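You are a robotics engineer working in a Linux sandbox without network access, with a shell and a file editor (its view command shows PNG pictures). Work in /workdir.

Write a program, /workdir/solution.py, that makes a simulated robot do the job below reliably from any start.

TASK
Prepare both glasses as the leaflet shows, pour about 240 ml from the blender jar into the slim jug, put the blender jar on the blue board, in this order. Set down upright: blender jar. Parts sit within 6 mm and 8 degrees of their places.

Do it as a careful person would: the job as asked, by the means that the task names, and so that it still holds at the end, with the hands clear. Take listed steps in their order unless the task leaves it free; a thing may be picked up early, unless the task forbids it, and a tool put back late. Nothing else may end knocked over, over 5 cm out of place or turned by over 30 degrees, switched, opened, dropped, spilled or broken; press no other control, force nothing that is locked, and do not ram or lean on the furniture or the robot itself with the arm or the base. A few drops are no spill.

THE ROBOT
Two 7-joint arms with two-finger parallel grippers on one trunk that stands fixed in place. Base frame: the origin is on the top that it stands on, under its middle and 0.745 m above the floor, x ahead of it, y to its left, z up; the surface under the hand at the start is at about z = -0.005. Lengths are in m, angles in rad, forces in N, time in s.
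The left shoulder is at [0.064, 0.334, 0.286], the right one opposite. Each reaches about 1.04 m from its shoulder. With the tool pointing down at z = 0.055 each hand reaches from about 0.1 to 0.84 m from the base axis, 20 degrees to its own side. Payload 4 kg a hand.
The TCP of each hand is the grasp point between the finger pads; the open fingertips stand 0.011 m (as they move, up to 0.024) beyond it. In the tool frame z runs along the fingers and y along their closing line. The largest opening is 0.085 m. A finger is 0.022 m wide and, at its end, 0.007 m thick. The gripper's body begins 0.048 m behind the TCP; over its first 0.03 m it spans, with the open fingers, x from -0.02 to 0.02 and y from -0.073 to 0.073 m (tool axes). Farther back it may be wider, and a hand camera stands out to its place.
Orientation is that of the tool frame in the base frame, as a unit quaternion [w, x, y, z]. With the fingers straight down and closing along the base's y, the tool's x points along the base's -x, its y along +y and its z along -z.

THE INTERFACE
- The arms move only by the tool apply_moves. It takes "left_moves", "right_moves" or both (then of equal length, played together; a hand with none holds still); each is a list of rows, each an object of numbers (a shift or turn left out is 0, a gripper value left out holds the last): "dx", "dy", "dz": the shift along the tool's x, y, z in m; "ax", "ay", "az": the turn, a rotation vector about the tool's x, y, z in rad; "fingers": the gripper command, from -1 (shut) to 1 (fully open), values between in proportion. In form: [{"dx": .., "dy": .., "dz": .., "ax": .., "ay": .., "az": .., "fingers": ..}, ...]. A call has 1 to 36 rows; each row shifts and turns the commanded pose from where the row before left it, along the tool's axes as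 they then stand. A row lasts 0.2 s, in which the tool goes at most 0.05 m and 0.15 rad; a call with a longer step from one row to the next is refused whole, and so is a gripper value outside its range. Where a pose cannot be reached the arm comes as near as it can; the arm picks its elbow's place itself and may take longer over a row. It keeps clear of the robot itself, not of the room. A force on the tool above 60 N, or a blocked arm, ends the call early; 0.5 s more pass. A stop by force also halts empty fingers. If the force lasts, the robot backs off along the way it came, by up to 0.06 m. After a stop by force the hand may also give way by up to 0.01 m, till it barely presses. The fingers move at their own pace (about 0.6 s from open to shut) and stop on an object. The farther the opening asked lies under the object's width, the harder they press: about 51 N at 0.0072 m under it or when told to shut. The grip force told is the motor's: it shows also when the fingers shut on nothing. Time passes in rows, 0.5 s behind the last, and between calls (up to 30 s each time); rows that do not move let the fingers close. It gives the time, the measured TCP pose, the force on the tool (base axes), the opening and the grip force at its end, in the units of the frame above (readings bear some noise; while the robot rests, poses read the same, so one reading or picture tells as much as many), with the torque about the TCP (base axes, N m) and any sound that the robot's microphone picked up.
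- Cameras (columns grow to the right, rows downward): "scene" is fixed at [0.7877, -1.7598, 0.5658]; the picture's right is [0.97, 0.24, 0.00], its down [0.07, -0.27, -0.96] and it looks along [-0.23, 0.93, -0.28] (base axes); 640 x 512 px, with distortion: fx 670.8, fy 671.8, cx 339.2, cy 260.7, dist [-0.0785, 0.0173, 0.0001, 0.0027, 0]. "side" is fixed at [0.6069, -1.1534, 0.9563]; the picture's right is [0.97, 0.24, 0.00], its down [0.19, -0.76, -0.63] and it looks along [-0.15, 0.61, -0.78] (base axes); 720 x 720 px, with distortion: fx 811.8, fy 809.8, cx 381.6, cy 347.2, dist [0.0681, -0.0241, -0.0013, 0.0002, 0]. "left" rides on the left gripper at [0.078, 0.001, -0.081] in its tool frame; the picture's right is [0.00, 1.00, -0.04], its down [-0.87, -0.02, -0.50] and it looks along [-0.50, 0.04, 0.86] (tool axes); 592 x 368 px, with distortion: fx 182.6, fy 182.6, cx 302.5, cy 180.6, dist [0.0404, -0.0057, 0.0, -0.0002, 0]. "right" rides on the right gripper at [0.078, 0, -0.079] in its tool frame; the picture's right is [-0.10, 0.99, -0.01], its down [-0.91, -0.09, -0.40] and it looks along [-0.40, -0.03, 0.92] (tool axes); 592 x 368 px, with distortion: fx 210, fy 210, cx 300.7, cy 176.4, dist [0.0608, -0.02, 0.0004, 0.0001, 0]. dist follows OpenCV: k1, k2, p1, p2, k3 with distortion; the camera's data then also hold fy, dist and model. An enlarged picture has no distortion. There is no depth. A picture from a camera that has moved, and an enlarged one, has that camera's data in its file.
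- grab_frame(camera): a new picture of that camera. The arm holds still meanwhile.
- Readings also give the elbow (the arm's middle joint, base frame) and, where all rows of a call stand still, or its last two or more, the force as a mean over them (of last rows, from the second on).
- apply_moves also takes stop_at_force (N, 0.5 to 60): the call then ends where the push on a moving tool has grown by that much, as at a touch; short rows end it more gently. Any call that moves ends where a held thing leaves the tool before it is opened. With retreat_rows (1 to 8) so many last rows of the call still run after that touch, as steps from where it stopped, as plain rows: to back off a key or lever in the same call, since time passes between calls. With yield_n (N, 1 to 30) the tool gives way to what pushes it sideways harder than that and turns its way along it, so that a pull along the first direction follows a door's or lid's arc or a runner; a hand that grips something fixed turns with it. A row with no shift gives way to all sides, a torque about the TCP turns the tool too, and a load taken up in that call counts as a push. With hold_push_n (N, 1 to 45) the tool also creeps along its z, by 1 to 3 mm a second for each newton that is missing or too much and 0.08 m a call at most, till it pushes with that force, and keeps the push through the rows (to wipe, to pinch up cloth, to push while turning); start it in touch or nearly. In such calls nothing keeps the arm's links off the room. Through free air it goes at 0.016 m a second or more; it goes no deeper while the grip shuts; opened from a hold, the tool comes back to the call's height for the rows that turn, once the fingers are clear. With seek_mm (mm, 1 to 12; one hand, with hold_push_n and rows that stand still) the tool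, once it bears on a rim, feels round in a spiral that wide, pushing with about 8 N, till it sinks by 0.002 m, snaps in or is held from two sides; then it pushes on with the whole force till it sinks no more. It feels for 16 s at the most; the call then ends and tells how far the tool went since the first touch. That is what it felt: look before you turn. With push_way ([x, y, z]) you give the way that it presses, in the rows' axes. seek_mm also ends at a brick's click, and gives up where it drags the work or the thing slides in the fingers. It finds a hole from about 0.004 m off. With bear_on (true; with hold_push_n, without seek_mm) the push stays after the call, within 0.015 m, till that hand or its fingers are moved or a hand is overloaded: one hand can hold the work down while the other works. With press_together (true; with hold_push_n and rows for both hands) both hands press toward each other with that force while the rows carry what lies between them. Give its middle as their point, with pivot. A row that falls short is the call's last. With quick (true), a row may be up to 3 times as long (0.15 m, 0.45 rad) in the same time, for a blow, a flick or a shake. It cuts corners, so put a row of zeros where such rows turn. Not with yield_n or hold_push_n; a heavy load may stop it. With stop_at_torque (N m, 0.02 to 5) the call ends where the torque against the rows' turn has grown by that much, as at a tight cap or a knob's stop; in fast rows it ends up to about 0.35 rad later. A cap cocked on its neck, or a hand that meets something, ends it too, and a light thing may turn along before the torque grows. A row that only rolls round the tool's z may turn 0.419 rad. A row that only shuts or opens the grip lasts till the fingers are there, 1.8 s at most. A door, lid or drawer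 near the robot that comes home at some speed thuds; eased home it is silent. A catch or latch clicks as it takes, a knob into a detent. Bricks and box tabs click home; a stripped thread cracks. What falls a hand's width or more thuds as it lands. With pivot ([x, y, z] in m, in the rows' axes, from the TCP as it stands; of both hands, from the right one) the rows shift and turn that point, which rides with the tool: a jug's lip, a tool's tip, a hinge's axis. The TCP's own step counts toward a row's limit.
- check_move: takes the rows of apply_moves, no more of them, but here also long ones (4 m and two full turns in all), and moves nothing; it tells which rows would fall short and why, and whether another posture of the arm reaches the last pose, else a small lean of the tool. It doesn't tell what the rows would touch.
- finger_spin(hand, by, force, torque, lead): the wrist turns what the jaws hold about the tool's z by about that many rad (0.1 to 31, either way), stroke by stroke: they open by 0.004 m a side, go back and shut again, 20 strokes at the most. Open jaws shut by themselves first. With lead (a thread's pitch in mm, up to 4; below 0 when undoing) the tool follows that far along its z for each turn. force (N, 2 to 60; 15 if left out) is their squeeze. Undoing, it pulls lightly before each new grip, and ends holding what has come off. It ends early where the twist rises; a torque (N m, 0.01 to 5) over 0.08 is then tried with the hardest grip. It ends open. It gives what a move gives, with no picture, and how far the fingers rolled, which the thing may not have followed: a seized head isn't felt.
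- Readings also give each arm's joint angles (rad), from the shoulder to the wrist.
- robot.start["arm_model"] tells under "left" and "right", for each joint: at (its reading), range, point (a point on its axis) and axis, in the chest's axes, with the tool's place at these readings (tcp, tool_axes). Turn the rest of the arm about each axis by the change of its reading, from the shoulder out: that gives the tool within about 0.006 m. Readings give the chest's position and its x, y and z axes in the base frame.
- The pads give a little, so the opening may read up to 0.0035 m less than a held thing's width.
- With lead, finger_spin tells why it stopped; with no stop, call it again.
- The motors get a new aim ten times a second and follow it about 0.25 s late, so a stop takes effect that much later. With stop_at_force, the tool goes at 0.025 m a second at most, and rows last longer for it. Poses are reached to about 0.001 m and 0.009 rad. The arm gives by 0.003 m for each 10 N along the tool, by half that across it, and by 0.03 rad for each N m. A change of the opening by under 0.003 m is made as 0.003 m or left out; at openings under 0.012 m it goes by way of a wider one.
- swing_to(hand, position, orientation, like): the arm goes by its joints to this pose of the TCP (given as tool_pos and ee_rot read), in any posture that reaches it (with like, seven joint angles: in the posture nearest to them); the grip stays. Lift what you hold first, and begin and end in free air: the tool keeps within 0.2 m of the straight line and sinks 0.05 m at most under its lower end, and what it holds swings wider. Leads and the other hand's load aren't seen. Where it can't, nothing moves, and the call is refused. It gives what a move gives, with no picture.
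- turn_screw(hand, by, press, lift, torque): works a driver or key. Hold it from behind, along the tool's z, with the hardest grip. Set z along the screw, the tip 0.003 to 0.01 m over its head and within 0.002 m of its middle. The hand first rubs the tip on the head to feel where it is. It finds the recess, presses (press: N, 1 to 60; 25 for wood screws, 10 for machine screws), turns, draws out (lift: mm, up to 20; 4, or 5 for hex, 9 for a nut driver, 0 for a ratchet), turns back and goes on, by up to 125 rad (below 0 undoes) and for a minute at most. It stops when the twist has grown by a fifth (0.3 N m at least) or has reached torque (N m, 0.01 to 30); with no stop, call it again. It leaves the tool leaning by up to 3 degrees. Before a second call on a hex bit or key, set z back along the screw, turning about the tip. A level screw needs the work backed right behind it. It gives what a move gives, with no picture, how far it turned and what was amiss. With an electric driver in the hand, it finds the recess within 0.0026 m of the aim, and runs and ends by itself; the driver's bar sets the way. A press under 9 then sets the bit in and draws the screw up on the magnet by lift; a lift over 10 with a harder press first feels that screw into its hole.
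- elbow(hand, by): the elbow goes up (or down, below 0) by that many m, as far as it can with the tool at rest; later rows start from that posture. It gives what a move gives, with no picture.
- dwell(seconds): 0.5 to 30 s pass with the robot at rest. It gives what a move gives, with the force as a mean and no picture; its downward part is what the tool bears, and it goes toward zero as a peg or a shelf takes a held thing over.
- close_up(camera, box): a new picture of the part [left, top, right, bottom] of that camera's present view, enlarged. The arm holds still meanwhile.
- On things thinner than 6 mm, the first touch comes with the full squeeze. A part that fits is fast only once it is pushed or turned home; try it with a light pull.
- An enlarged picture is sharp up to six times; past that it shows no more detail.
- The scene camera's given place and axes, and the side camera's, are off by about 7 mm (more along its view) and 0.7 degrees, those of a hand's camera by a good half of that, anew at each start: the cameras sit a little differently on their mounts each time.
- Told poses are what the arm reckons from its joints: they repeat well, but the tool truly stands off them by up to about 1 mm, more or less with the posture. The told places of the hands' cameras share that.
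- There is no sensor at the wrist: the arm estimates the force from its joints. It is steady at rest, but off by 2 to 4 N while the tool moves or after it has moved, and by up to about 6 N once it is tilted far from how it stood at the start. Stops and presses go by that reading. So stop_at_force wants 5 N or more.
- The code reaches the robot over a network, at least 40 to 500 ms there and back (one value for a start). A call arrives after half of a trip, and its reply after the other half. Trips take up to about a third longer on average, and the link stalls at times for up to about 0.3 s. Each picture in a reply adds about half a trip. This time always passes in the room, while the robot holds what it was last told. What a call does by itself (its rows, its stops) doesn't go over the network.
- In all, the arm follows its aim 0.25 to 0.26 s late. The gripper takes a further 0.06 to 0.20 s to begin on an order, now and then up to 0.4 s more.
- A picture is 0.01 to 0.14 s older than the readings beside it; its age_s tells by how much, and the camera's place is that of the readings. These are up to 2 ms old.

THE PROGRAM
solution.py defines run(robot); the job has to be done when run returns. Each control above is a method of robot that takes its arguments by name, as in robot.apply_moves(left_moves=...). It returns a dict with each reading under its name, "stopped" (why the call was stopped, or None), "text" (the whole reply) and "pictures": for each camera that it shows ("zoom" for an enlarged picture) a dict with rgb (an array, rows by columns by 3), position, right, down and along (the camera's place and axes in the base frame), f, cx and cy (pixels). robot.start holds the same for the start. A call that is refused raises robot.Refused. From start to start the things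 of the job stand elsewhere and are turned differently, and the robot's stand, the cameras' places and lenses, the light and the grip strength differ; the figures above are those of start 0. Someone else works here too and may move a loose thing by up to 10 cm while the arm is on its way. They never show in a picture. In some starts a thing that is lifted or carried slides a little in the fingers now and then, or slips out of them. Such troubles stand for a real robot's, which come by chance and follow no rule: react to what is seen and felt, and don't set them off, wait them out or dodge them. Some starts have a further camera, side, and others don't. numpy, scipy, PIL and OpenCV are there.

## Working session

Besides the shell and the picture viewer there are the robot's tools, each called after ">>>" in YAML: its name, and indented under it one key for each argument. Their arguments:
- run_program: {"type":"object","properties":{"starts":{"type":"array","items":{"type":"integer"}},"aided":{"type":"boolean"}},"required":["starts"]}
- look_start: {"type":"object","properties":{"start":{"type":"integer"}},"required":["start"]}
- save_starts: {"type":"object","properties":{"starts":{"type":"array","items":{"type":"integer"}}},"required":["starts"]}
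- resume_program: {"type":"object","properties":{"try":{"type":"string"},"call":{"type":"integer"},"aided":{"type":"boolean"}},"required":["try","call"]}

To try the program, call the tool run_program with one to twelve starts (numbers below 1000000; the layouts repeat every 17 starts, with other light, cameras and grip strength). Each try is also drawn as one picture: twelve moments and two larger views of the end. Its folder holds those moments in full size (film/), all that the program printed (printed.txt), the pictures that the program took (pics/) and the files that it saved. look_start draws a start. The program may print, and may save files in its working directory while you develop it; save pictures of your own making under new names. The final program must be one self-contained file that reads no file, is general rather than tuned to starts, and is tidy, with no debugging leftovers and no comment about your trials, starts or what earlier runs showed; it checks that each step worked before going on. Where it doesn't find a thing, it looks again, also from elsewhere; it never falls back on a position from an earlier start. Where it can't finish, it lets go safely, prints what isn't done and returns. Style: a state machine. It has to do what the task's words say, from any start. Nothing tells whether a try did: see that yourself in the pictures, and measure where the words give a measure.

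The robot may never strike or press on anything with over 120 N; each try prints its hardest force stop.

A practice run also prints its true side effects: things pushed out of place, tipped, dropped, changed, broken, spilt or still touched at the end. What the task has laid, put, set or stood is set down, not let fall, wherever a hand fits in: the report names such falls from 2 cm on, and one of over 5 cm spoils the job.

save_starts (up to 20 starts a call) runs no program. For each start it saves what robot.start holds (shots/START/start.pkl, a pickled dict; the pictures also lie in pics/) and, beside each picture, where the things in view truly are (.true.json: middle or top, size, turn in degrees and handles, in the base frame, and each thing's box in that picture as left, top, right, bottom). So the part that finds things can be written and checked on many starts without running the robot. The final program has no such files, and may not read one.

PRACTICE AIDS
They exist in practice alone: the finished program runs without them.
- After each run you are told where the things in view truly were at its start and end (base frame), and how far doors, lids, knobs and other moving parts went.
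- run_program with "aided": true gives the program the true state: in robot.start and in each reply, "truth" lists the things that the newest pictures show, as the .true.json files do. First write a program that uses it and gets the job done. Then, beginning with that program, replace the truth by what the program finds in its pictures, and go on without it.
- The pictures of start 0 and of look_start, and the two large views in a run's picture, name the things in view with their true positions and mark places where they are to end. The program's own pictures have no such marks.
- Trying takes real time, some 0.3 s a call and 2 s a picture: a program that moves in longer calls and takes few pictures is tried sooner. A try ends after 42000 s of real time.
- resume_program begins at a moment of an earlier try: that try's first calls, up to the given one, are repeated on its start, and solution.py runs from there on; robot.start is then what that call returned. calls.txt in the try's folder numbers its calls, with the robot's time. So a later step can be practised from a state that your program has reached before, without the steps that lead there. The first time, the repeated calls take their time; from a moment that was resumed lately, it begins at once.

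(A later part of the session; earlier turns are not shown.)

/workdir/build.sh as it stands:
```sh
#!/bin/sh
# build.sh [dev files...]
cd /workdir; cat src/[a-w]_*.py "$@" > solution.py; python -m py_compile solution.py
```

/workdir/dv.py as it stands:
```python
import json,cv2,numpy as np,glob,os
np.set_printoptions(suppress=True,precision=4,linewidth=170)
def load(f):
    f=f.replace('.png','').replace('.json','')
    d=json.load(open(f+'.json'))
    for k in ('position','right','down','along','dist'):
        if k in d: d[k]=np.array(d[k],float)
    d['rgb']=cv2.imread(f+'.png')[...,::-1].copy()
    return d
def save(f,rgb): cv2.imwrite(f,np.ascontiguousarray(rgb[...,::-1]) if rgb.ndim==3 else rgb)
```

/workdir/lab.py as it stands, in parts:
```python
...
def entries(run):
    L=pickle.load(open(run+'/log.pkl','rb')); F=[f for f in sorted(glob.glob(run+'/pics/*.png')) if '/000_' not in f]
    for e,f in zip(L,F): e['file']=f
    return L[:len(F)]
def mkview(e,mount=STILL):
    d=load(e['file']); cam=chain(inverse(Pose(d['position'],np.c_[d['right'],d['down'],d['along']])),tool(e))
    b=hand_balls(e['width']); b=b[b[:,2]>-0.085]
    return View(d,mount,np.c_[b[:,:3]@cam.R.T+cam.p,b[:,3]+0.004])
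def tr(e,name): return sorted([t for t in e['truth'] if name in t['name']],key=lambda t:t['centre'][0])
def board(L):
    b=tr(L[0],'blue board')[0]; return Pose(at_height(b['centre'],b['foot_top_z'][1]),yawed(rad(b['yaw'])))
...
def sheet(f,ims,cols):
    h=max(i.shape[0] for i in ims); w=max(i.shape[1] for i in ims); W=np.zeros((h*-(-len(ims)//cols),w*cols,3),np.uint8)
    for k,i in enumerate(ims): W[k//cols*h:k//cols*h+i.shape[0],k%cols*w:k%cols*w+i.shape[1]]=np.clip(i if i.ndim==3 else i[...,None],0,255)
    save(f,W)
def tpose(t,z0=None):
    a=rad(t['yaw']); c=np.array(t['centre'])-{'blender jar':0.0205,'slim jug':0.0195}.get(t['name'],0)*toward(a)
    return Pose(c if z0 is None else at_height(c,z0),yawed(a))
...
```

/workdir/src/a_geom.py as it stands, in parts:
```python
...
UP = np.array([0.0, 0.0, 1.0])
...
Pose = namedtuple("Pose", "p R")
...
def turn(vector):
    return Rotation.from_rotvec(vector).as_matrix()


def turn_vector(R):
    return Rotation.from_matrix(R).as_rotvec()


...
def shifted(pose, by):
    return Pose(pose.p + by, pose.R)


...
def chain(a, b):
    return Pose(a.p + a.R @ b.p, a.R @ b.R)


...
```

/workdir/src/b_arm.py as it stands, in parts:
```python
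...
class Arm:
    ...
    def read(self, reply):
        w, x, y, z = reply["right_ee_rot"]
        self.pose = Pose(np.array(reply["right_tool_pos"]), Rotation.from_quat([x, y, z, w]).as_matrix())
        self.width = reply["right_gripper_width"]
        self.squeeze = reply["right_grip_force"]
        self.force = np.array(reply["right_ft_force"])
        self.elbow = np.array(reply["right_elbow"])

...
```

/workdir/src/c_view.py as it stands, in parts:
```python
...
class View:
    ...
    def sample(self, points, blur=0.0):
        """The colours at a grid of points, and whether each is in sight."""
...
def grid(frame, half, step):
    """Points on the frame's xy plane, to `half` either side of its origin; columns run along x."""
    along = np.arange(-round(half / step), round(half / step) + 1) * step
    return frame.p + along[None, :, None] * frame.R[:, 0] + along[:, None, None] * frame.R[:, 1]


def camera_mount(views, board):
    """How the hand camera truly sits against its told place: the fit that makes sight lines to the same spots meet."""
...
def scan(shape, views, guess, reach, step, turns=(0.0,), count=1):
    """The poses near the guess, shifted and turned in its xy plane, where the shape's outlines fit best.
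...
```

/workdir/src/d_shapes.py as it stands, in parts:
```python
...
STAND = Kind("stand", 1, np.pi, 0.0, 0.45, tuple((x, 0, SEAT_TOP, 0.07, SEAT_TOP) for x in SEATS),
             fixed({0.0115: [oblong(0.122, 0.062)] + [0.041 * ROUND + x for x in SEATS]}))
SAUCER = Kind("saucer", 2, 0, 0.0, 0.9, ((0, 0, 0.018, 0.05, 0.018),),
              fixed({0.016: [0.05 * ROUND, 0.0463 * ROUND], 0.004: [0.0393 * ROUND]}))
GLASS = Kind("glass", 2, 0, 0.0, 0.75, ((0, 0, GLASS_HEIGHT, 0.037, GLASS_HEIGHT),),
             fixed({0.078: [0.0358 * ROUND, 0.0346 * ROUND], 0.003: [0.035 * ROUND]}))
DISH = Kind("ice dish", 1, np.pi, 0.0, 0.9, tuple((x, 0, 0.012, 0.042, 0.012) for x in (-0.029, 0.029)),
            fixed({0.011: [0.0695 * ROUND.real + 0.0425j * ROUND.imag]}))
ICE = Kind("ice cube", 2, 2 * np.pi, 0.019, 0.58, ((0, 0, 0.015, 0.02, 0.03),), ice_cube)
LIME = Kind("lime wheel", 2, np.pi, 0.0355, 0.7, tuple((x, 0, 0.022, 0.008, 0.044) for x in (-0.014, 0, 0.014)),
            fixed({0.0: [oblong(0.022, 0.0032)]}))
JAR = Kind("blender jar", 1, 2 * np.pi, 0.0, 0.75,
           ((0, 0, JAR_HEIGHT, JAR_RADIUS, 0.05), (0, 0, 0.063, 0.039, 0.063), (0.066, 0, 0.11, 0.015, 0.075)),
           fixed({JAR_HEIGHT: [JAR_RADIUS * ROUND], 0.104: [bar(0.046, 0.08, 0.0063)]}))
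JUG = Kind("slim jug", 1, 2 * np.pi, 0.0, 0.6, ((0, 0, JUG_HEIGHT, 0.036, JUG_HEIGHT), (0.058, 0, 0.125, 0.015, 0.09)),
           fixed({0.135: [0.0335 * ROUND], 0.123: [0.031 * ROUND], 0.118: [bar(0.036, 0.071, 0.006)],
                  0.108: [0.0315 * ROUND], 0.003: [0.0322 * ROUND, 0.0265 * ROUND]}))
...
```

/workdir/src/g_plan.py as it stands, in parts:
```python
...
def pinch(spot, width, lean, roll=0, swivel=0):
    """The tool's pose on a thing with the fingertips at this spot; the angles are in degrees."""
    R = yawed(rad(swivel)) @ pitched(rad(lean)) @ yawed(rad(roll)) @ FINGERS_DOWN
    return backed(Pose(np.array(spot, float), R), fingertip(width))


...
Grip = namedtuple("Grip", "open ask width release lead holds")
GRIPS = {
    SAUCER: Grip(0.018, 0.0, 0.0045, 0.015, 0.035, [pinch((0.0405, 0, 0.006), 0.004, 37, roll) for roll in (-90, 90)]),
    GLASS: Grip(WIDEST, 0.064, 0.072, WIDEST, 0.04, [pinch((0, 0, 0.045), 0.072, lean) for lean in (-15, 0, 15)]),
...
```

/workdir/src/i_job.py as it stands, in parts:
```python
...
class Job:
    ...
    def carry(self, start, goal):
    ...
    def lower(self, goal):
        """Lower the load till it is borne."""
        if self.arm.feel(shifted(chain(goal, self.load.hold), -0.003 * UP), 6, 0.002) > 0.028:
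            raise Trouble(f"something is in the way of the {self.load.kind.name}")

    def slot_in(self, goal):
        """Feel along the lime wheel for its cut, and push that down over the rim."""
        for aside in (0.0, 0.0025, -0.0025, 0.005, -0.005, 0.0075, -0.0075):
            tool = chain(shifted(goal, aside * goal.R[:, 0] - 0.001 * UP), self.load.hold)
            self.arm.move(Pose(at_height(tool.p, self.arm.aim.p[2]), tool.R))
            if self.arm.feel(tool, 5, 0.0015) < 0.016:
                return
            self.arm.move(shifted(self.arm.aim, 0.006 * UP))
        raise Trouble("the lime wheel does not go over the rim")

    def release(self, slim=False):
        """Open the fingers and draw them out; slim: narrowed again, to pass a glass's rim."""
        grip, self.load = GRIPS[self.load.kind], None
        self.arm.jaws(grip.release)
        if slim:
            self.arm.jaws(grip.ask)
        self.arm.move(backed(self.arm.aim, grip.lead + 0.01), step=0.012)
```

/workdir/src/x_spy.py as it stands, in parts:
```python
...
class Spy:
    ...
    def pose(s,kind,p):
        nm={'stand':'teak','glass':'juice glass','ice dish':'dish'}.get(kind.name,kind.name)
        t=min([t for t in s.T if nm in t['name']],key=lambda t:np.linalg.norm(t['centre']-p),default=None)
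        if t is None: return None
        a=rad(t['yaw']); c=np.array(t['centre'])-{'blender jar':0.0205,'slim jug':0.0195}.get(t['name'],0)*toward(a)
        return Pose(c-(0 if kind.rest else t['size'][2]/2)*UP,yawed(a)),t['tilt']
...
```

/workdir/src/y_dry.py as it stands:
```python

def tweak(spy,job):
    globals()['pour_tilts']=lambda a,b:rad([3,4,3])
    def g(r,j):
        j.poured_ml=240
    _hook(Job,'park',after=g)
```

>>> run_program:
  starts: [3]
  aided: true

```text
start 3: the program ran to its end; ended at 765 s after 268 calls; force stops 0; side effects: none; picture: runs/019_start3/film.png
truly, at the start (base frame, m): teak glass stand middle [0.468, -0.56, 0.012], turned -47.0 degrees; steel glass saucer middle [0.298, -0.598, 0.013], turned -128.0 degrees; juice glass middle [0.376, -0.407, 0.044], turned -34.0 degrees; big ice cube middle [0.381, -0.746, 0.023], turned -157.0 degrees; lime wheel middle [0.245, -0.372, 0.04], turned -137.0 degrees; steel glass saucer middle [0.231, -0.475, 0.013], turned 38.0 degrees; juice glass middle [0.559, -0.75, 0.044], turned -48.0 degrees; big ice cube middle [0.423, -0.712, 0.023], turned -170.0 degrees; lime wheel middle [0.287, -0.333, 0.04], turned -137.0 degrees; blender jar middle [0.676, -0.655, 0.061], turned -174.0 degrees; slim jug middle [0.588, -0.512, 0.072], turned -172.0 degrees; blue board middle [0.454, -0.574, -0.002], turned -47.0 degrees; basket middle [0.412, 0.068, 0.007], turned 133.0 degrees; napkin middle [0.26, -0.079, 0.007], its own corners [[0.277, -0.131, -0.007], [0.185, -0.089, 0.016], [0.203, -0.09, 0.006], [0.353, -0.08, -0.007]], 29% lying open; juice leaflet middle [0.617, -0.267, 0.125], turned -43.0 degrees
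truly, at the end (base frame, m): teak glass stand middle [0.469, -0.559, 0.012], turned -47.0 degrees; steel glass saucer middle [0.512, -0.602, 0.026], turned -159.0 degrees; juice glass middle [0.427, -0.511, 0.06], turned -34.0 degrees; big ice cube middle [0.381, -0.746, 0.023], turned -157.0 degrees; lime wheel middle [0.245, -0.372, 0.04], turned -137.0 degrees; steel glass saucer middle [0.426, -0.513, 0.025], turned 39.0 degrees; juice glass middle [0.559, -0.75, 0.044], turned -48.0 degrees; big ice cube middle [0.423, -0.712, 0.023], turned -170.0 degrees; lime wheel middle [0.287, -0.333, 0.04], turned -137.0 degrees; blender jar middle [0.676, -0.655, 0.061], turned -174.0 degrees; slim jug middle [0.588, -0.512, 0.072], turned -172.0 degrees; blue board middle [0.454, -0.574, -0.002], turned -47.0 degrees; oval ice dish middle [0.412, -0.731, 0.01], turned 19.0 degrees; small steel cup middle [0.266, -0.352, 0.024], turned -47.0 degrees; juice leaflet middle [0.617, -0.267, 0.125], turned -43.0 degrees; basket middle [0.412, 0.068, 0.007], turned 133.0 degrees
truly, parts that move: yellow sweet box right front ear turns from 90 (shut) to 0 (open) degrees: -0 at the start, -0 to -0 on the way, -0 at the end
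```

```bash
cd /workdir; head -75 runs/019_start3/printed.txt | cut -c1-200; tail -8 runs/019_start3/printed.txt | cut -c1-200
```

```text
SURVEY 0 t0 saucer0
   17 z0 0.0043 by -0.0027 [0.004]
   17 survey stand:1 blender jar:1 saucer:2 saucer:2 ice dish:4 glass:2 glass:2 slim jug:2 lime wheel:7 lime wheel:8 ice cube:13 ice cube:22
TOUCH 17 t44 saucer0
   19 fit stand 1.07 [-1.6  2.9] -0 true[ 1.  -3.9 -0.3] y-0 t0
   21 short 7.8
   22 z0 0.0041 by -0.0002 [0.004]
   24 fit stand 1.11 [ 0.1 -1.5] -0 true[ 0.9 -2.4 -0.1] y-0 t0
FETCH 24 t76 saucer0
   26 fit saucer 1.95 [-1.1 -0.9] 0 true[ 0.1 -1.3 -0.1] y0 t0
   26 strain 0.46
   29 short 3.4
   31 grasp b37 s-90 f0 w 0.0036 81.4 F [1.4 1.1 2.8] true[-2.   1.  -3.9] y0 t1 j3 -0.3
PLACE 31 t96 saucer0
   33 carry b37 s-90 f0 w 0.0036 81.8 F [ 0.1 -0.1  1.2] true[-1.3  0.7 -5.4] y0 t2 j3 -0.3
   34 short 8.8
   34 lower b37 s-90 f0 w 0.0039 81.2 F [ 0.9 -1.9  2.4] true[-1.9  0.4 -4.1] y-0 t2 j3 -0.3
   38 fit stand 0.99 [-0.8  1.5] -0 true[ 1.  -3.2 -0.1] y0 t0
   38 fit saucer 1.69 [-1.1  0.2] 0 true[ 1.1 -2.1  0.9] y0 t1
   40 fit stand 0.97 [-0.4  0.4] -0 true[ 1.4 -3.6 -0.1] y0 t0
FETCH 40 t119 saucer1
   42 fit saucer 1.93 [0.1 0.4] 0 true[-0.4 -2.  -0.1] y0 t0
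   42 strain 0.34
   45 short 3.3
   47 grasp b37 s-90 f0 w 0.0045 82.1 F [1.5 1.4 1.6] true[-1.4  0.5 -4.2] y-0 t1 j3 -0.0
PLACE 47 t138 saucer1
   49 carry b37 s-90 f0 w 0.0045 82.6 F [-0.3  0.9  0.2] true[-1.9  0.4 -4.8] y0 t1 j3 -0.1
   50 short 8.9
   50 lower b37 s-90 f0 w 0.0045 82.5 F [ 0.2 -1.2  1.2] true[-1.4  0.  -4.5] y-0 t1 j3 -0.1
   56 fit stand 0.91 [ 0.  -0.1] 0 true[ 2.  -2.7 -0.1] y-0 t0
   56 fit saucer 1.79 [-0.2  0.4] -0 true[ 1.  -1.3  0.9] y0 t1
   58 fit saucer 1.99 [-0.6  0.6] -0 true[ 0.2 -1.8  0.9] y0 t1
FETCH 58 t164 glass0
   60 fit glass 1.33 [-0.3 -0.2] 0 true[ 0.8 -2.   0.4] y-0 t0
   60 strain 0.14
   64 grasp b-15 s0 f0 w 0.072 83.4 F [ 1.5 -0.3  1.1] true[-0.7  1.  -0.1] y-0 t0 j3 -0.1
PLACE 64 t180 glass0
   66 carry b-15 s0 f0 w 0.072 83.6 F [0.5 0.3 0.4] true[-0.4  0.7 -0.6] y0 t0 j3 -0.1
   67 short 3.3
   67 lower b-15 s0 f0 w 0.072 83.8 F [ 0.3 -1.   3. ] true[-0.9  1.1  0.1] y0 t0 j3 -0.1
   71 fit saucer 0.83 [ 0.2 -0.4] -0 true[ 0.8 -2.1 -0.1] y0 t0
   87 survey stand:1 blender jar:1 ice dish:4 glass:2 slim jug:2 lime wheel:6 lime wheel:6 ice cube:12 ice cube:22 glass:2 saucer:1 saucer:2
inspect: the saucer is not where it was
RECOVER 87 t238 glass0
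   91 fit saucer 0.84 [-2.1  1.8] -0 true[ 1.4 -2.1 -0.1] y0 t0
   107 survey stand:1 blender jar:1 ice dish:4 glass:2 slim jug:2 lime wheel:7 lime wheel:8 ice cube:13 ice cube:22 glass:2 saucer:1 saucer:2
inspect: the saucer is not where it was
RECOVER 107 t296 glass0
   111 fit saucer 0.84 [-2.   2.1] -0 true[ 1.4 -2.3 -0.1] y0 t0
   127 survey stand:1 blender jar:1 ice dish:5 glass:2 slim jug:2 lime wheel:7 lime wheel:8 ice cube:13 ice cube:22 glass:2 saucer:1 saucer:1
inspect: the saucer is not where it was
RECOVER 127 t353 glass0
   131 fit saucer 0.84 [-2.3  2.1] -0 true[ 1.5 -2.7 -0.1] y-0 t0
   147 survey stand:0 blender jar:1 ice dish:4 glass:2 slim jug:2 lime wheel:8 lime wheel:6 ice cube:12 ice cube:22 glass:3 saucer:1 saucer:2
inspect: the saucer is not where it was
RECOVER 147 t410 glass0
   151 fit saucer 0.84 [-2.4  2.2] -0 true[ 1.4 -2.5 -0.1] y0 t0
   167 survey stand:1 blender jar:1 ice dish:4 glass:2 slim jug:2 lime wheel:8 lime wheel:8 ice cube:13 ice cube:22 glass:2 saucer:1 saucer:2
inspect: the saucer is not where it was
RECOVER 167 t468 glass0
   171 fit saucer 0.84 [-2.   2.1] -0 true[ 1.2 -2.6 -0.1] y-0 t0
   187 survey stand:1 blender jar:1 ice dish:4 glass:2 slim jug:2 lime wheel:7 lime wheel:6 ice cube:13 ice cube:22 glass:2 saucer:1 saucer:2
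inspect: the saucer is not where it was
RECOVER 187 t524 glass0
   191 fit saucer 0.84 [-2.3  2.2] -0 true[ 1.6 -2.5 -0.1] y0 t0
   207 survey stand:1 blender jar:1 ice dish:4 glass:2 slim jug:2 lime wheel:8 lime wheel:8 ice cube:13 ice cube:22 glass:2 saucer:1 saucer:2
inspect: the saucer is not where it was
RECOVER 207 t581 glass0
   211 fit saucer 0.84 [-2.3  2.2] -0 true[ 1.5 -2.4 -0.1] y0 t0
   227 survey stand:1 blender jar:1 ice dish:4 glass:3 slim jug:2 lime wheel:9 lime wheel:8 ice cube:13 ice cube:22 glass:2 saucer:1 saucer:1
inspect: the saucer is not where it was
RECOVER 227 t638 glass0
   231 fit saucer 0.82 [-2.1  1.9] -0 true[ 1.4 -2.4 -0.1] y-0 t0
   247 survey stand:1 blender jar:1 ice dish:4 glass:2 slim jug:2 lime wheel:7 lime wheel:6 ice cube:12 ice cube:21 glass:2 saucer:1 saucer:1
inspect: the saucer is not where it was
WITHDRAW 267 t752 glass0
Not done: the glass of glass 1; the glass of glass 2; the ice cube of glass 1; the ice cube of glass 2; the lime wheel of glass 1; the lime wheel of glass 2; 240 ml in the jug (0 ml are poured)
END saucer true[-1.  -0.1  0. ] y0 t0 true[-1.2  2.1  1. ] y0 t1
END glass true[-1.7  2.   0.5] y-0 t0 true[-125.7    2.     0.5] y-0 t0
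END ice cube true[ 142.5 -138.   -16. ] y-123 t0 true[  18.5 -138.   -16. ] y-123 t0
END lime wheel true[172.5  95.5 -54.5] y-60 t0 true[-328.8  193.9  -54.5] y60 t0
FIN 268 764.6 107.842620803
                                                                                                                                                                                                        
```

```bash
cd /workdir && python - <<'E'
p='lab.py'; s=open(p).read()
s+='''
KN={k.name:k for k in (STAND,SAUCER,GLASS,DISH,ICE,LIME,JAR,JUG)}
TN={'stand':'teak','glass':'juice glass','ice dish':'dish'}
def true_pose(e,kind,p):
    t=min(tr(e,TN.get(kind.name,kind.name)),key=lambda t:np.linalg.norm(t['centre']-p)); q=tpose(t)
    return shifted(q,-(0 if kind.rest else t['size'][2]/2)*UP)
'''
open(p,'w').write(s)
E
cat > t17.py <<'E'
exec(open('lab.py').read())
run=sys.argv[1]; L=entries(run); B=board(L); m=Pose(*L[-1]['mount']); print('used',m.p*1000,turn_vector(m.R)*1000)
W=[e for e in L if 'box' not in e['kw']]
for k in range(0,min(len(W),32),8):
    q=camera_mount([mkview(e) for e in W[k:k+8]],B); print('survey',k,q.p*1000,turn_vector(q.R)*1000)
obs=[]
for i,e in enumerate(W[:8]+[e for e in L if e['guess'] and e['tag'] in('inspect','touch')][:6]):
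    v=mkview(e,m); out=[]
    for kind,nm,h in((SAUCER,'saucer',0.012),(STAND,'teak',0.0115),(JAR,'blender',0.11),(DISH,'dish',0.011)):
        for t in tr(e,nm):
            P=true_pose(e,kind,np.array(t['centre']))
            if v.sample(grid(P,0.04,0.02))[1].min()<1: continue
            f=scan(kind.shape,[v],P,0.006,0.001)[0]
            if f.score<0.8: continue
            obs.append((i,v.told,(f.pose.p+h*UP-v.pose.p)@v.pose.R,P.p+h*UP)); out.append(((f.pose.p-P.p)@B.R*1000)[:2].round(1))
    print(i,*out,e['joints'])
def res(x):
    r=[]
    for i,told,ray,P in obs:
        c=chain(told,Pose(x[:3]/1000,turn(x[3:6]/1000))); d=c.R@ray; r.append(((c.p+d*(P[2]-c.p[2])/d[2]-P)@B.R)[:2]*1000)
    return np.array(r)
x=least_squares(lambda x:np.r_[res(x).ravel(),x/10],np.zeros(6)).x; print('truth fit',x,res(x).std(0))
I=np.array([o[0] for o in obs]); print([res(x)[I==i].mean(0).round(1).tolist() for i in sorted(set(I))])
E
python t17.py runs/019_start3
```

```text
used [-4.0285  2.392  -2.0983] [-1.6386 -4.4604 -1.7305]
survey 0 [-4.0391  2.4141 -1.9987] [-1.4122 -4.3347 -1.8656]
survey 8 [-3.3434  2.0868 -2.1103] [-1.5161 -5.2554 -1.8365]
survey 16 [-4.3075  1.4498 -2.329 ] [-3.3389 -4.2926 -0.4146]
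survey 24 [-4.4672  1.2724 -2.0761] [-3.5059 -3.8874 -2.2773]
0 [0.5 1.7] [1.1 1.7] [-0.8  3.4] [-0.634, 0.094, -0.215, 1.803, 0.176, 0.981, -0.525]
1 [0.5 1.5] [0.3 1.6] [1.  1.4] [-1.9  2.6] [-0.133, 0.333, -0.15, 1.78, 0.361, 1.363, -2.498]
2 [1.5 0.8] [ 0.4 -0.2] [-0.703, 0.764, -0.091, 0.908, 0.066, 1.468, -1.993]
3 [-0.7  2.5] [-0.36, 0.461, 0.07, 1.834, 0.874, 0.995, -2.044]
4 [-0.475, 0.602, -0.117, 1.553, 0.949, 0.66, -1.431]
5 [1.1 2.1] [0.5 1.7] [-1.6  2.9] [-1.253, 0.829, -1.035, 1.182, 0.478, 1.318, 0.941]
6 [0.5 0.7] [1.2 0.6] [-2.042, 1.031, -1.436, 1.852, 0.262, 1.094, 1.457]
7 [0.1 1.7] [0.2 1.6] [-1.389, 0.368, -0.939, 1.782, 0.332, 1.237, 0.168]
8 [-0.7  2.6] [-0.52, 0.45, -0.473, 1.798, 0.66, 1.005, -1.847]
9 [-0.7  2.3] [-0.49, 0.447, -0.445, 1.801, 0.649, 1.0, -1.843]
10 [-0.8  2.1] [-1.5  2.8] [0.024, 0.407, 0.274, 1.82, 0.302, 0.869, -1.522]
11 [-0.8  2.3] [-1.6  3.1] [0.028, 0.407, 0.274, 1.82, 0.302, 0.869, -1.525]
12 [-0.3  1.5] [-1.3  1.5] [-1.7  2.5] [-0.093, 0.401, 0.099, 1.819, 0.398, 0.89, -1.613]
13 [-0.2  2. ] [0.037, 0.452, 0.188, 1.735, 0.283, 1.089, -2.035]
truth fit [ -3.8572  -1.5925  -4.7278 -11.5669  -2.2366  -2.5991] [1.0814 0.8135]
[[0.6, 0.9], [-0.5, 0.8], [-0.1, 0.2], [-1.0, 2.2], [-0.3, 2.1], [2.2, 0.9], [1.3, 1.6], [-0.1, 1.0], [-0.1, 0.7], [-0.8, 0.8], [-0.8, 1.0], [-0.5, 0.2], [-0.3, 0.1]]
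```

```bash
cd /workdir && python - <<'E'
p='src/d_shapes.py'; s=open(p).read()
s=s.replace('"saucer", 2, 0, 0.0, 0.9,','"saucer", 2, 0, 0.0, 0.6,'); open(p,'w').write(s)
p='src/g_plan.py'; s=open(p).read()
s=s.replace("Grip(0.018, 0.0, 0.0045, 0.015, 0.035, [pinch((0.0405, 0, 0.006)","Grip(0.014, 0.0, 0.004, 0.013, 0.035, [pinch((0.0412, 0, 0.0075)"); open(p,'w').write(s)
p='src/i_job.py'; s=open(p).read()
s=s.replace('''    def slot_in(''','''    def stand_jar(self, start, goal):
        self.carry(start, goal)
        self.lower(goal)
        self.bench.loose[JAR] = [goal]
        self.release()

    def slot_in(''')
open(p,'w').write(s)
E
cat > brief.sh <<'E'
#!/bin/sh
for r in "$@"; do echo "== $r"; grep -E '^(!!|END|FIN|Not|Done|Trace|[a-z_]+: |[A-Za-z]+Error)' $r/printed.txt | cut -c1-170 | head -${N:-14}; done
E
chmod +x brief.sh; ./build.sh src/x_spy.py src/y_dry.py
```

```text
(no output)
```

>>> run_program:
  starts: [3,13,22]
  aided: true

```text
start 3: the program ran to its end; ended at 684 s after 257 calls; force stops 0; side effects: none; picture: runs/020_start3/film.png
truly, at the start (base frame, m): teak glass stand middle [0.468, -0.56, 0.012], turned -47.0 degrees; steel glass saucer middle [0.298, -0.598, 0.013], turned -128.0 degrees; juice glass middle [0.376, -0.407, 0.044], turned -34.0 degrees; big ice cube middle [0.381, -0.746, 0.023], turned -157.0 degrees; lime wheel middle [0.245, -0.372, 0.04], turned -137.0 degrees; steel glass saucer middle [0.231, -0.475, 0.013], turned 38.0 degrees; juice glass middle [0.559, -0.75, 0.044], turned -48.0 degrees; big ice cube middle [0.423, -0.712, 0.023], turned -170.0 degrees; lime wheel middle [0.287, -0.333, 0.04], turned -137.0 degrees; blender jar middle [0.676, -0.655, 0.061],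 turned -174.0 degrees; slim jug middle [0.588, -0.512, 0.072], turned -172.0 degrees; blue board middle [0.454, -0.574, -0.002], turned -47.0 degrees; basket middle [0.412, 0.068, 0.007], turned 133.0 degrees; napkin middle [0.26, -0.079, 0.007], its own corners [[0.277, -0.131, -0.007], [0.185, -0.089, 0.016], [0.203, -0.09, 0.006], [0.353, -0.08, -0.007]], 29% lying open; juice leaflet middle [0.617, -0.267, 0.125], turned -43.0 degrees
truly, at the end (base frame, m): teak glass stand middle [0.468, -0.559, 0.012], turned -47.0 degrees; steel glass saucer middle [0.509, -0.604, 0.025], turned -159.0 degrees; juice glass middle [0.428, -0.512, 0.06], turned -33.0 degrees; big ice cube middle [0.428, -0.513, 0.039], turned -48.0 degrees; lime wheel middle [0.421, -0.478, 0.094], turned -77.0 degrees; steel glass saucer middle [0.426, -0.513, 0.025], turned 39.0 degrees; juice glass middle [0.512, -0.604, 0.06], turned 2.0 degrees; big ice cube middle [0.511, -0.604, 0.039], turned -46.0 degrees; lime wheel middle [0.546, -0.615, 0.094], turned 163.0 degrees; blender jar middle [0.647, -0.665, 0.061], turned -140.0 degrees; slim jug middle [0.588, -0.512, 0.072], turned -172.0 degrees; blue board middle [0.454, -0.574, -0.002], turned -47.0 degrees; oval ice dish middle [0.412, -0.731, 0.01], turned 19.0 degrees; small steel cup middle [0.266, -0.352, 0.024], turned -47.0 degrees; juice leaflet middle [0.617, -0.267, 0.125], turned -43.0 degrees; basket middle [0.412, 0.068, 0.007], turned 133.0 degrees
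truly, parts that move: yellow sweet box right front ear turns from 90 (shut) to 0 (open) degrees: -0 at the start, -0 to -0 on the way, -0 at the end; yellow sweet box inner wall turns from 90 (shut) to 0 (open) degrees: 0 at the start, 0 to 0 on the way, 0 at the end

start 13: the program ran to its end; ended at 790 s after 299 calls; force stops 0; side effects: blender jar is still touched; picture: runs/020_start13/film.png
truly, at the start (base frame, m): teak glass stand middle [0.44, -0.56, 0.015], turned -61.0 degrees; steel glass saucer middle [0.286, -0.611, 0.016], turned -9.0 degrees; juice glass middle [0.38, -0.378, 0.047], turned 97.0 degrees; big ice cube middle [0.393, -0.736, 0.026], turned 23.0 degrees; lime wheel middle [0.231, -0.367, 0.042], turned -143.0 degrees; steel glass saucer middle [0.188, -0.472, 0.016], turned 40.0 degrees; juice glass middle [0.482, -0.778, 0.047], turned 178.0 degrees; big ice cube middle [0.323, -0.757, 0.026], turned 56.0 degrees; lime wheel middle [0.281, -0.33, 0.042], turned -143.0 degrees; blender jar middle [0.641, -0.684, 0.064], turned -21.0 degrees; slim jug middle [0.566, -0.558, 0.075], turned -63.0 degrees; blue board middle [0.418, -0.589, 0.001], turned -53.0 degrees; oval ice dish middle [0.357, -0.75, 0.013], turned -167.0 degrees; napkin middle [0.286, -0.093, 0.01], its own corners [[0.298, -0.147, -0.004], [0.21, -0.097, 0.019], [0.229, -0.1, 0.009], [0.379, -0.103, -0.004]], 29% lying open
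truly, at the end (base frame, m): teak glass stand middle [0.44, -0.56, 0.015], turned -61.0 degrees; steel glass saucer middle [0.471, -0.615, 0.028], turned -33.0 degrees; juice glass middle [0.409, -0.503, 0.063], turned 57.0 degrees; big ice cube middle [0.468, -0.613, 0.042], turned -61.0 degrees; lime wheel middle [0.413, -0.469, 0.097], turned -91.0 degrees; steel glass saucer middle [0.41, -0.505, 0.028], turned 3.0 degrees; juice glass middle [0.469, -0.612, 0.063], turned -138.0 degrees; big ice cube middle [0.409, -0.501, 0.042], turned -64.0 degrees; lime wheel middle [0.498, -0.632, 0.097], turned 149.0 degrees; blender jar middle [0.655, -0.691, 0.081], turned -21.0 degrees; slim jug middle [0.566, -0.558, 0.075], turned -63.0 degrees; blue board middle [0.418, -0.589, 0.001], turned -53.0 degrees; mango sweet middle [0.785, -0.637, 0.041], turned 130.0 degrees; mango sweet middle [0.821, -0.69, 0.041], turned -52.0 degrees; mango sweet middle [0.84, -0.593, 0.041], turned 129.0 degrees; mango sweet middle [0.878, -0.645, 0.041], turned 128.0 degrees
truly, parts that move: yellow sweet box right front ear turns from 90 (shut) to 0 (open) degrees: -0 at the start, -0 to -0 on the way, -0 at the end

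start 22: the program ran to its end; ended at 547 s after 226 calls; force stops 0; side effects: something was spilt; picture: runs/020_start22/film.png
truly, at the start (base frame, m): teak glass stand middle [0.465, -0.546, 0.014], turned -48.0 degrees; steel glass saucer middle [0.294, -0.595, 0.015], turned -19.0 degrees; juice glass middle [0.381, -0.36, 0.046], turned 39.0 degrees; big ice cube middle [0.39, -0.742, 0.025], turned -125.0 degrees; lime wheel middle [0.245, -0.355, 0.041], turned -138.0 degrees; steel glass saucer middle [0.234, -0.466, 0.015], turned 167.0 degrees; juice glass middle [0.562, -0.763, 0.046], turned -142.0 degrees; big ice cube middle [0.43, -0.692, 0.025], turned -27.0 degrees; lime wheel middle [0.286, -0.317, 0.041], turned -138.0 degrees; blender jar middle [0.681, -0.66, 0.063], turned -118.0 degrees; slim jug middle [0.594, -0.513, 0.074], turned -179.0 degrees; blue board middle [0.451, -0.56, 0.0], turned -48.0 degrees; basket middle [0.44, 0.071, 0.009], turned 132.0 degrees; napkin middle [0.283, -0.071, 0.009], its own corners [[0.299, -0.124, -0.005], [0.208, -0.08, 0.018], [0.227, -0.081, 0.008], [0.376, -0.075, -0.005]], 29% lying open; small steel cup middle [0.266, -0.336, 0.026], turned -48.0 degrees
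truly, at the end (base frame, m): teak glass stand middle [0.465, -0.546, 0.014], turned -48.0 degrees; steel glass saucer middle [0.506, -0.591, 0.027], turned -47.0 degrees; juice glass middle [0.422, -0.499, 0.062], turned 20.0 degrees; big ice cube middle [0.505, -0.592, 0.041], turned -48.0 degrees; lime wheel middle [0.416, -0.464, 0.096], turned 102.0 degrees; steel glass saucer middle [0.422, -0.5, 0.027], turned 92.0 degrees; juice glass middle [0.506, -0.591, 0.062], turned -92.0 degrees; big ice cube middle [0.421, -0.497, 0.041], turned -48.0 degrees; lime wheel middle [0.54, -0.601, 0.096], turned 163.0 degrees; blender jar middle [0.634, -0.651, 0.063], turned -129.0 degrees; slim jug middle [0.594, -0.513, 0.074], turned -179.0 degrees; blue board middle [0.451, -0.56, 0.0], turned -48.0 degrees; oval ice dish middle [0.411, -0.723, 0.012], turned 60.0 degrees; small steel cup middle [0.266, -0.336, 0.026], turned -48.0 degrees; juice leaflet middle [0.669, -0.331, 0.127], turned -46.0 degrees; basket middle [0.44, 0.071, 0.009], turned 132.0 degrees
truly, parts that move: yellow sweet box right front ear turns from 90 (shut) to 0 (open) degrees: -0 at the start, -0 to -0 on the way, -0 at the end; yellow sweet box inner wall turns from 90 (shut) to 0 (open) degrees: 0 at the start, 0 to 0 on the way, 0 at the end
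```

```bash
cd /workdir; ./brief.sh runs/020_*
```

```text
== runs/020_start13
turn_jar: something is in the way of the blender jar
recover: something is in the way of the blender jar
recover: something is in the way of the blender jar
recover: something is in the way of the blender jar
recover: something is in the way of the blender jar
recover: something is in the way of the blender jar
recover: something is in the way of the blender jar
recover: something is in the way of the blender jar
recover: something is in the way of the blender jar
recover: something is in the way of the blender jar
recover: something is in the way of the blender jar
recover: something is in the way of the blender jar
recover: something is in the way of the blender jar
Not done: 240 ml in the jug (0 ml are poured)
== runs/020_start22
Done; the jug holds about 242 ml.
END saucer true[-1.  -1.2  0. ] y-0 t0 true[-1.1  0.4  0. ] y0 t0
END glass true[-1.7 -0.5  0.5] y-0 t0 true[-1.1  0.4  0.5] y0 t0
END ice cube true[-3.9  0.1  0. ] y0 t0 true[-1.1 -1.1  0. ] y0 t0
END lime wheel true[ 1.7 -0.1 -0.5] y0 t0 true[-0.4  1.9 -0.5] y1 t0
FIN 226 547.0 46.41577477
== runs/020_start3
!!STOP 47 141.6 stopped in row 5 (right hand): the held thing left the tool; the commanded pose is now the measured one
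place: stopped in row 5 (right hand): the held thing left the tool; the commanded pose is now the measured one
Done; the jug holds about 239 ml.
END saucer true[-0.3  0.7  0. ] y0 t0 true[-1.1 -0.7  0. ] y0 t0
END glass true[0.3 2.8 0.5] y0 t0 true[0.9 1.5 0.5] y0 t0
END ice cube true[ 1.1  2.1 -0. ] y-1 t0 true[ 0.2  0.8 -0. ] y1 t0
END lime wheel true[ 0.8 -3.4 -0.5] y0 t0 true[ 2.3  0.3 -0.5] y0 t0
FIN 257 683.8 60.022256728
```

```bash
cd /workdir && for s in 13 22 3; do echo == $s; sed -n '/^GAUGE/,$p' runs/020_start$s/printed.txt | grep -v '^END\|fit slim' | head -24 | cut -c1-150; done; ls -l --time-style=full-iso runs/020_start3/pics | awk 'NR%24==2{print $7,$9}'; ls runs/020_start3
```

```text
== 13
GAUGE 244 t637 
   248 fit blender jar 1.60 [ 0.4 -0.4] -0 true[1.2 1.1 0.6] y-0 t0
   250 fit blender jar 1.58 [-0.   0.2] -0 true[1.2 1.  0.6] y-0 t0
   252 fit blender jar 0.98 [-0.2 -0. ] 135 true[-0.2 -1.8  0.6] y-136 t0
   252 level [0.088  1.3206]
TAKE_JAR 252 t654 
   254 fit blender jar 1.62 [0.  0.1] -1 true[1.2 1.1 0.6] y0 t0
   258 grasp b-20 s0 f1 w 0.0129 52.2 F [ 0.  -0.1  0.8] true[1.2 1.1 0. ] y-1 t0 j3 0.2
TURN_JAR 258 t673 
   261 carry b-20 s0 f1 w 0.0129 51.9 F [ 0.3 -0.2  1. ] true[ 15.8   0.9 -23.4] y-0 t26 j3 0.8
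   262 short 43.0
turn_jar: something is in the way of the blender jar
RECOVER 262 t688 
   265 carry b-20 s0 f1 w 0.0129 51.4 F [ 0.  -0.1 -3.6] true[ 16.5   0.2 -23.5] y-1 t26 j3 0.2
   266 short 43.0
recover: something is in the way of the blender jar
RECOVER 266 t703 
   268 carry b-20 s0 f1 w 0.0129 51.5 F [ 0.9 -0.7 -4.5] true[ 16.7   0.4 -23.6] y-1 t26 j3 0.2
   269 short 43.0
recover: something is in the way of the blender jar
RECOVER 269 t711 
   271 carry b-20 s0 f1 w 0.0129 52.0 F [-1.2  0.3 -3.4] true[ 16.    0.3 -23.5] y0 t26 j3 0.2
   272 short 43.0
recover: something is in the way of the blender jar
== 22
GAUGE 191 t452 
   195 fit blender jar 1.39 [0.  0.1] 3 true[0.1 0.4 0.5] y-0 t0
   197 fit blender jar 1.34 [0.4 0.3] 2 true[-0.2  0.2  0.5] y-2 t0
   199 fit blender jar 1.44 [-0.1 -0.3] -4 true[0.2 0.7 0.5] y3 t0
   199 level [0.088  1.6932]
TAKE_JAR 199 t471 
   201 fit blender jar 1.34 [0.2 0.5] -0 true[-0.1 -0.1  0.5] y0 t0
   205 grasp b45 s-25 f0 w 0.0132 67.7 F [ 2.1  2.2 -1.2] true[-0.6 -1.6 -0.5] y1 t2 j3 -0.6
POUR 205 t486 
   207 carry b45 s-25 f0 w 0.0127 67.9 F [ 3.6  2.6 -6.4] true[ 1.7 11.1 -5.2] y-9 t5 j3 -0.6
   210 pour b45 s-25 f0 w 0.0127 68.0 F [ 2.   0.8 -7.5] true[ 1.5 11.1 -5.3] y-9 t5 j3 -0.6
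PARK 210 t503 
   212 carry b45 s-25 f0 w 0.0127 68.1 F [ 2.6  1.  -7.2] true[ 2.3 11.3 -5.9] y-9 t5 j3 -0.6
   213 short 12.8
   213 lower b45 s-25 f0 w 0.0127 67.5 F [ 1.3  2.1 -5.7] true[ 2.4 11.3 -6.2] y-9 t5 j3 -0.6
GAUGE 215 t523 
   219 fit blender jar 1.28 [ 7.  10.5] -10 true[-0.9  0.4  0.5] y1 t0
   221 fit blender jar 1.37 [-0.1  0.1] 1 true[-0.8  0.3  0.5] y0 t0
   223 fit blender jar 1.40 [0.4 0.2] 2 true[-1.3  0.2  0.5] y-2 t0
   225 fit blender jar 1.36 [-0.1 -0.6] -2 true[-0.8  0.9  0.5] y3 t0
   225 level [0.0876 1.5777]
WITHDRAW 225 t542 
Done; the jug holds about 242 ml.
FIN 226 547.0 46.41577477
== 3
GAUGE 222 t585 
   228 fit blender jar 1.57 [-0.   0.3] 0 true[0.4 0.8 0.4] y1 t0
   230 fit blender jar 1.46 [-0.1  0.4] 4 true[0.5 0.5 0.4] y-3 t0
   232 fit blender jar 0.91 [0.2 0. ] 0 true[0.2 0.8 0.4] y1 t0
   232 level [0.0885 0.4752]
TAKE_JAR 232 t610 
   234 fit blender jar 1.60 [-0.  0.] -0 true[0.5 0.8 0.4] y1 t0
   238 grasp b20 s0 f0 w 0.0123 86.0 F [-0.8  0.6  2.9] true[-0.1  0.5  0.7] y-0 t0 j3 0.0
POUR 238 t626 
   240 carry b20 s0 f0 w 0.0123 85.6 F [-0.3 -1.8 -3.6] true[ 0.5 -0.4  0.6] y-0 t0 j3 -0.3
   243 pour b20 s0 f0 w 0.0123 86.0 F [-0.5  0.6 -3. ] true[0.2 0.4 0.2] y-0 t0 j3 -0.3
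PARK 243 t643 
   245 carry b20 s0 f0 w 0.0123 86.2 F [ 0.1  0.4 -3.1] true[ 1.  -0.2  0.6] y0 t0 j3 -0.1
   246 lower b20 s0 f0 w 0.0123 85.5 F [ 0.6 -0.4  0.7] true[ 1.2 -0.2  0.3] y0 t0 j3 -0.1
GAUGE 248 t661 
   252 fit blender jar 1.58 [1.1 0.4] -1 true[ 1.  -0.4  0.4] y1 t0
   254 fit blender jar 1.48 [ 0.1 -0.3] 2 true[ 0.9 -0.1  0.4] y-1 t0
   256 fit blender jar 0.97 [ 0.2 -0.3] -2 true[ 0.8 -0.1  0.4] y3 t0
   256 level [0.0887 0.4406]
WITHDRAW 256 t679 
Done; the jug holds about 239 ml.
FIN 257 683.8 60.022256728
                                                                                                                                                      
00:00:00.000000000 000_left.json
00:00:00.000000000 026_zoom.json
00:00:00.000000000 080_right.json
00:00:00.000000000 126_zoom.json
00:00:00.000000000 184_zoom.json
00:00:00.000000000 212_zoom.json
00:00:00.000000000 262_zoom.json
00:00:00.000000000 301_zoom.json
calls.txt
film
film.png
log.pkl
pics
printed.txt
solution.py
```

```bash
cd /workdir
sed -n '203,216p' runs/020_start22/calls.txt | cut -c1-220; grep -rhi 'spil' runs/*/calls.txt runs/*/printed.txt | head; python - <<'E'
exec(open('lab.py').read())
L=entries('runs/020_start22'); E=[e for e in L if e['n']>=201]
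print([(e['n'],e['tag']) for e in E])
sheet('tmp/b.png',[load(e['file'])['rgb'] for e in E][:6],3)
E
```

```text
203 482.4 s close_up
204 485.2 s apply_moves
205 486.5 s apply_moves
206 488.5 s apply_moves
207 494.1 s apply_moves
208 494.3 s grab_frame
209 498.5 s apply_moves
210 503.0 s apply_moves
211 507.5 s apply_moves
212 515.1 s apply_moves
213 519.5 s apply_moves
214 520.9 s apply_moves
215 523.4 s apply_moves
216 526.3 s apply_moves
[(201, 'take_jar'), (203, 'take_jar'), (208, 'pour'), (217, 'gauge'), (219, 'gauge'), (221, 'gauge'), (223, 'gauge'), (225, 'gauge')]
```

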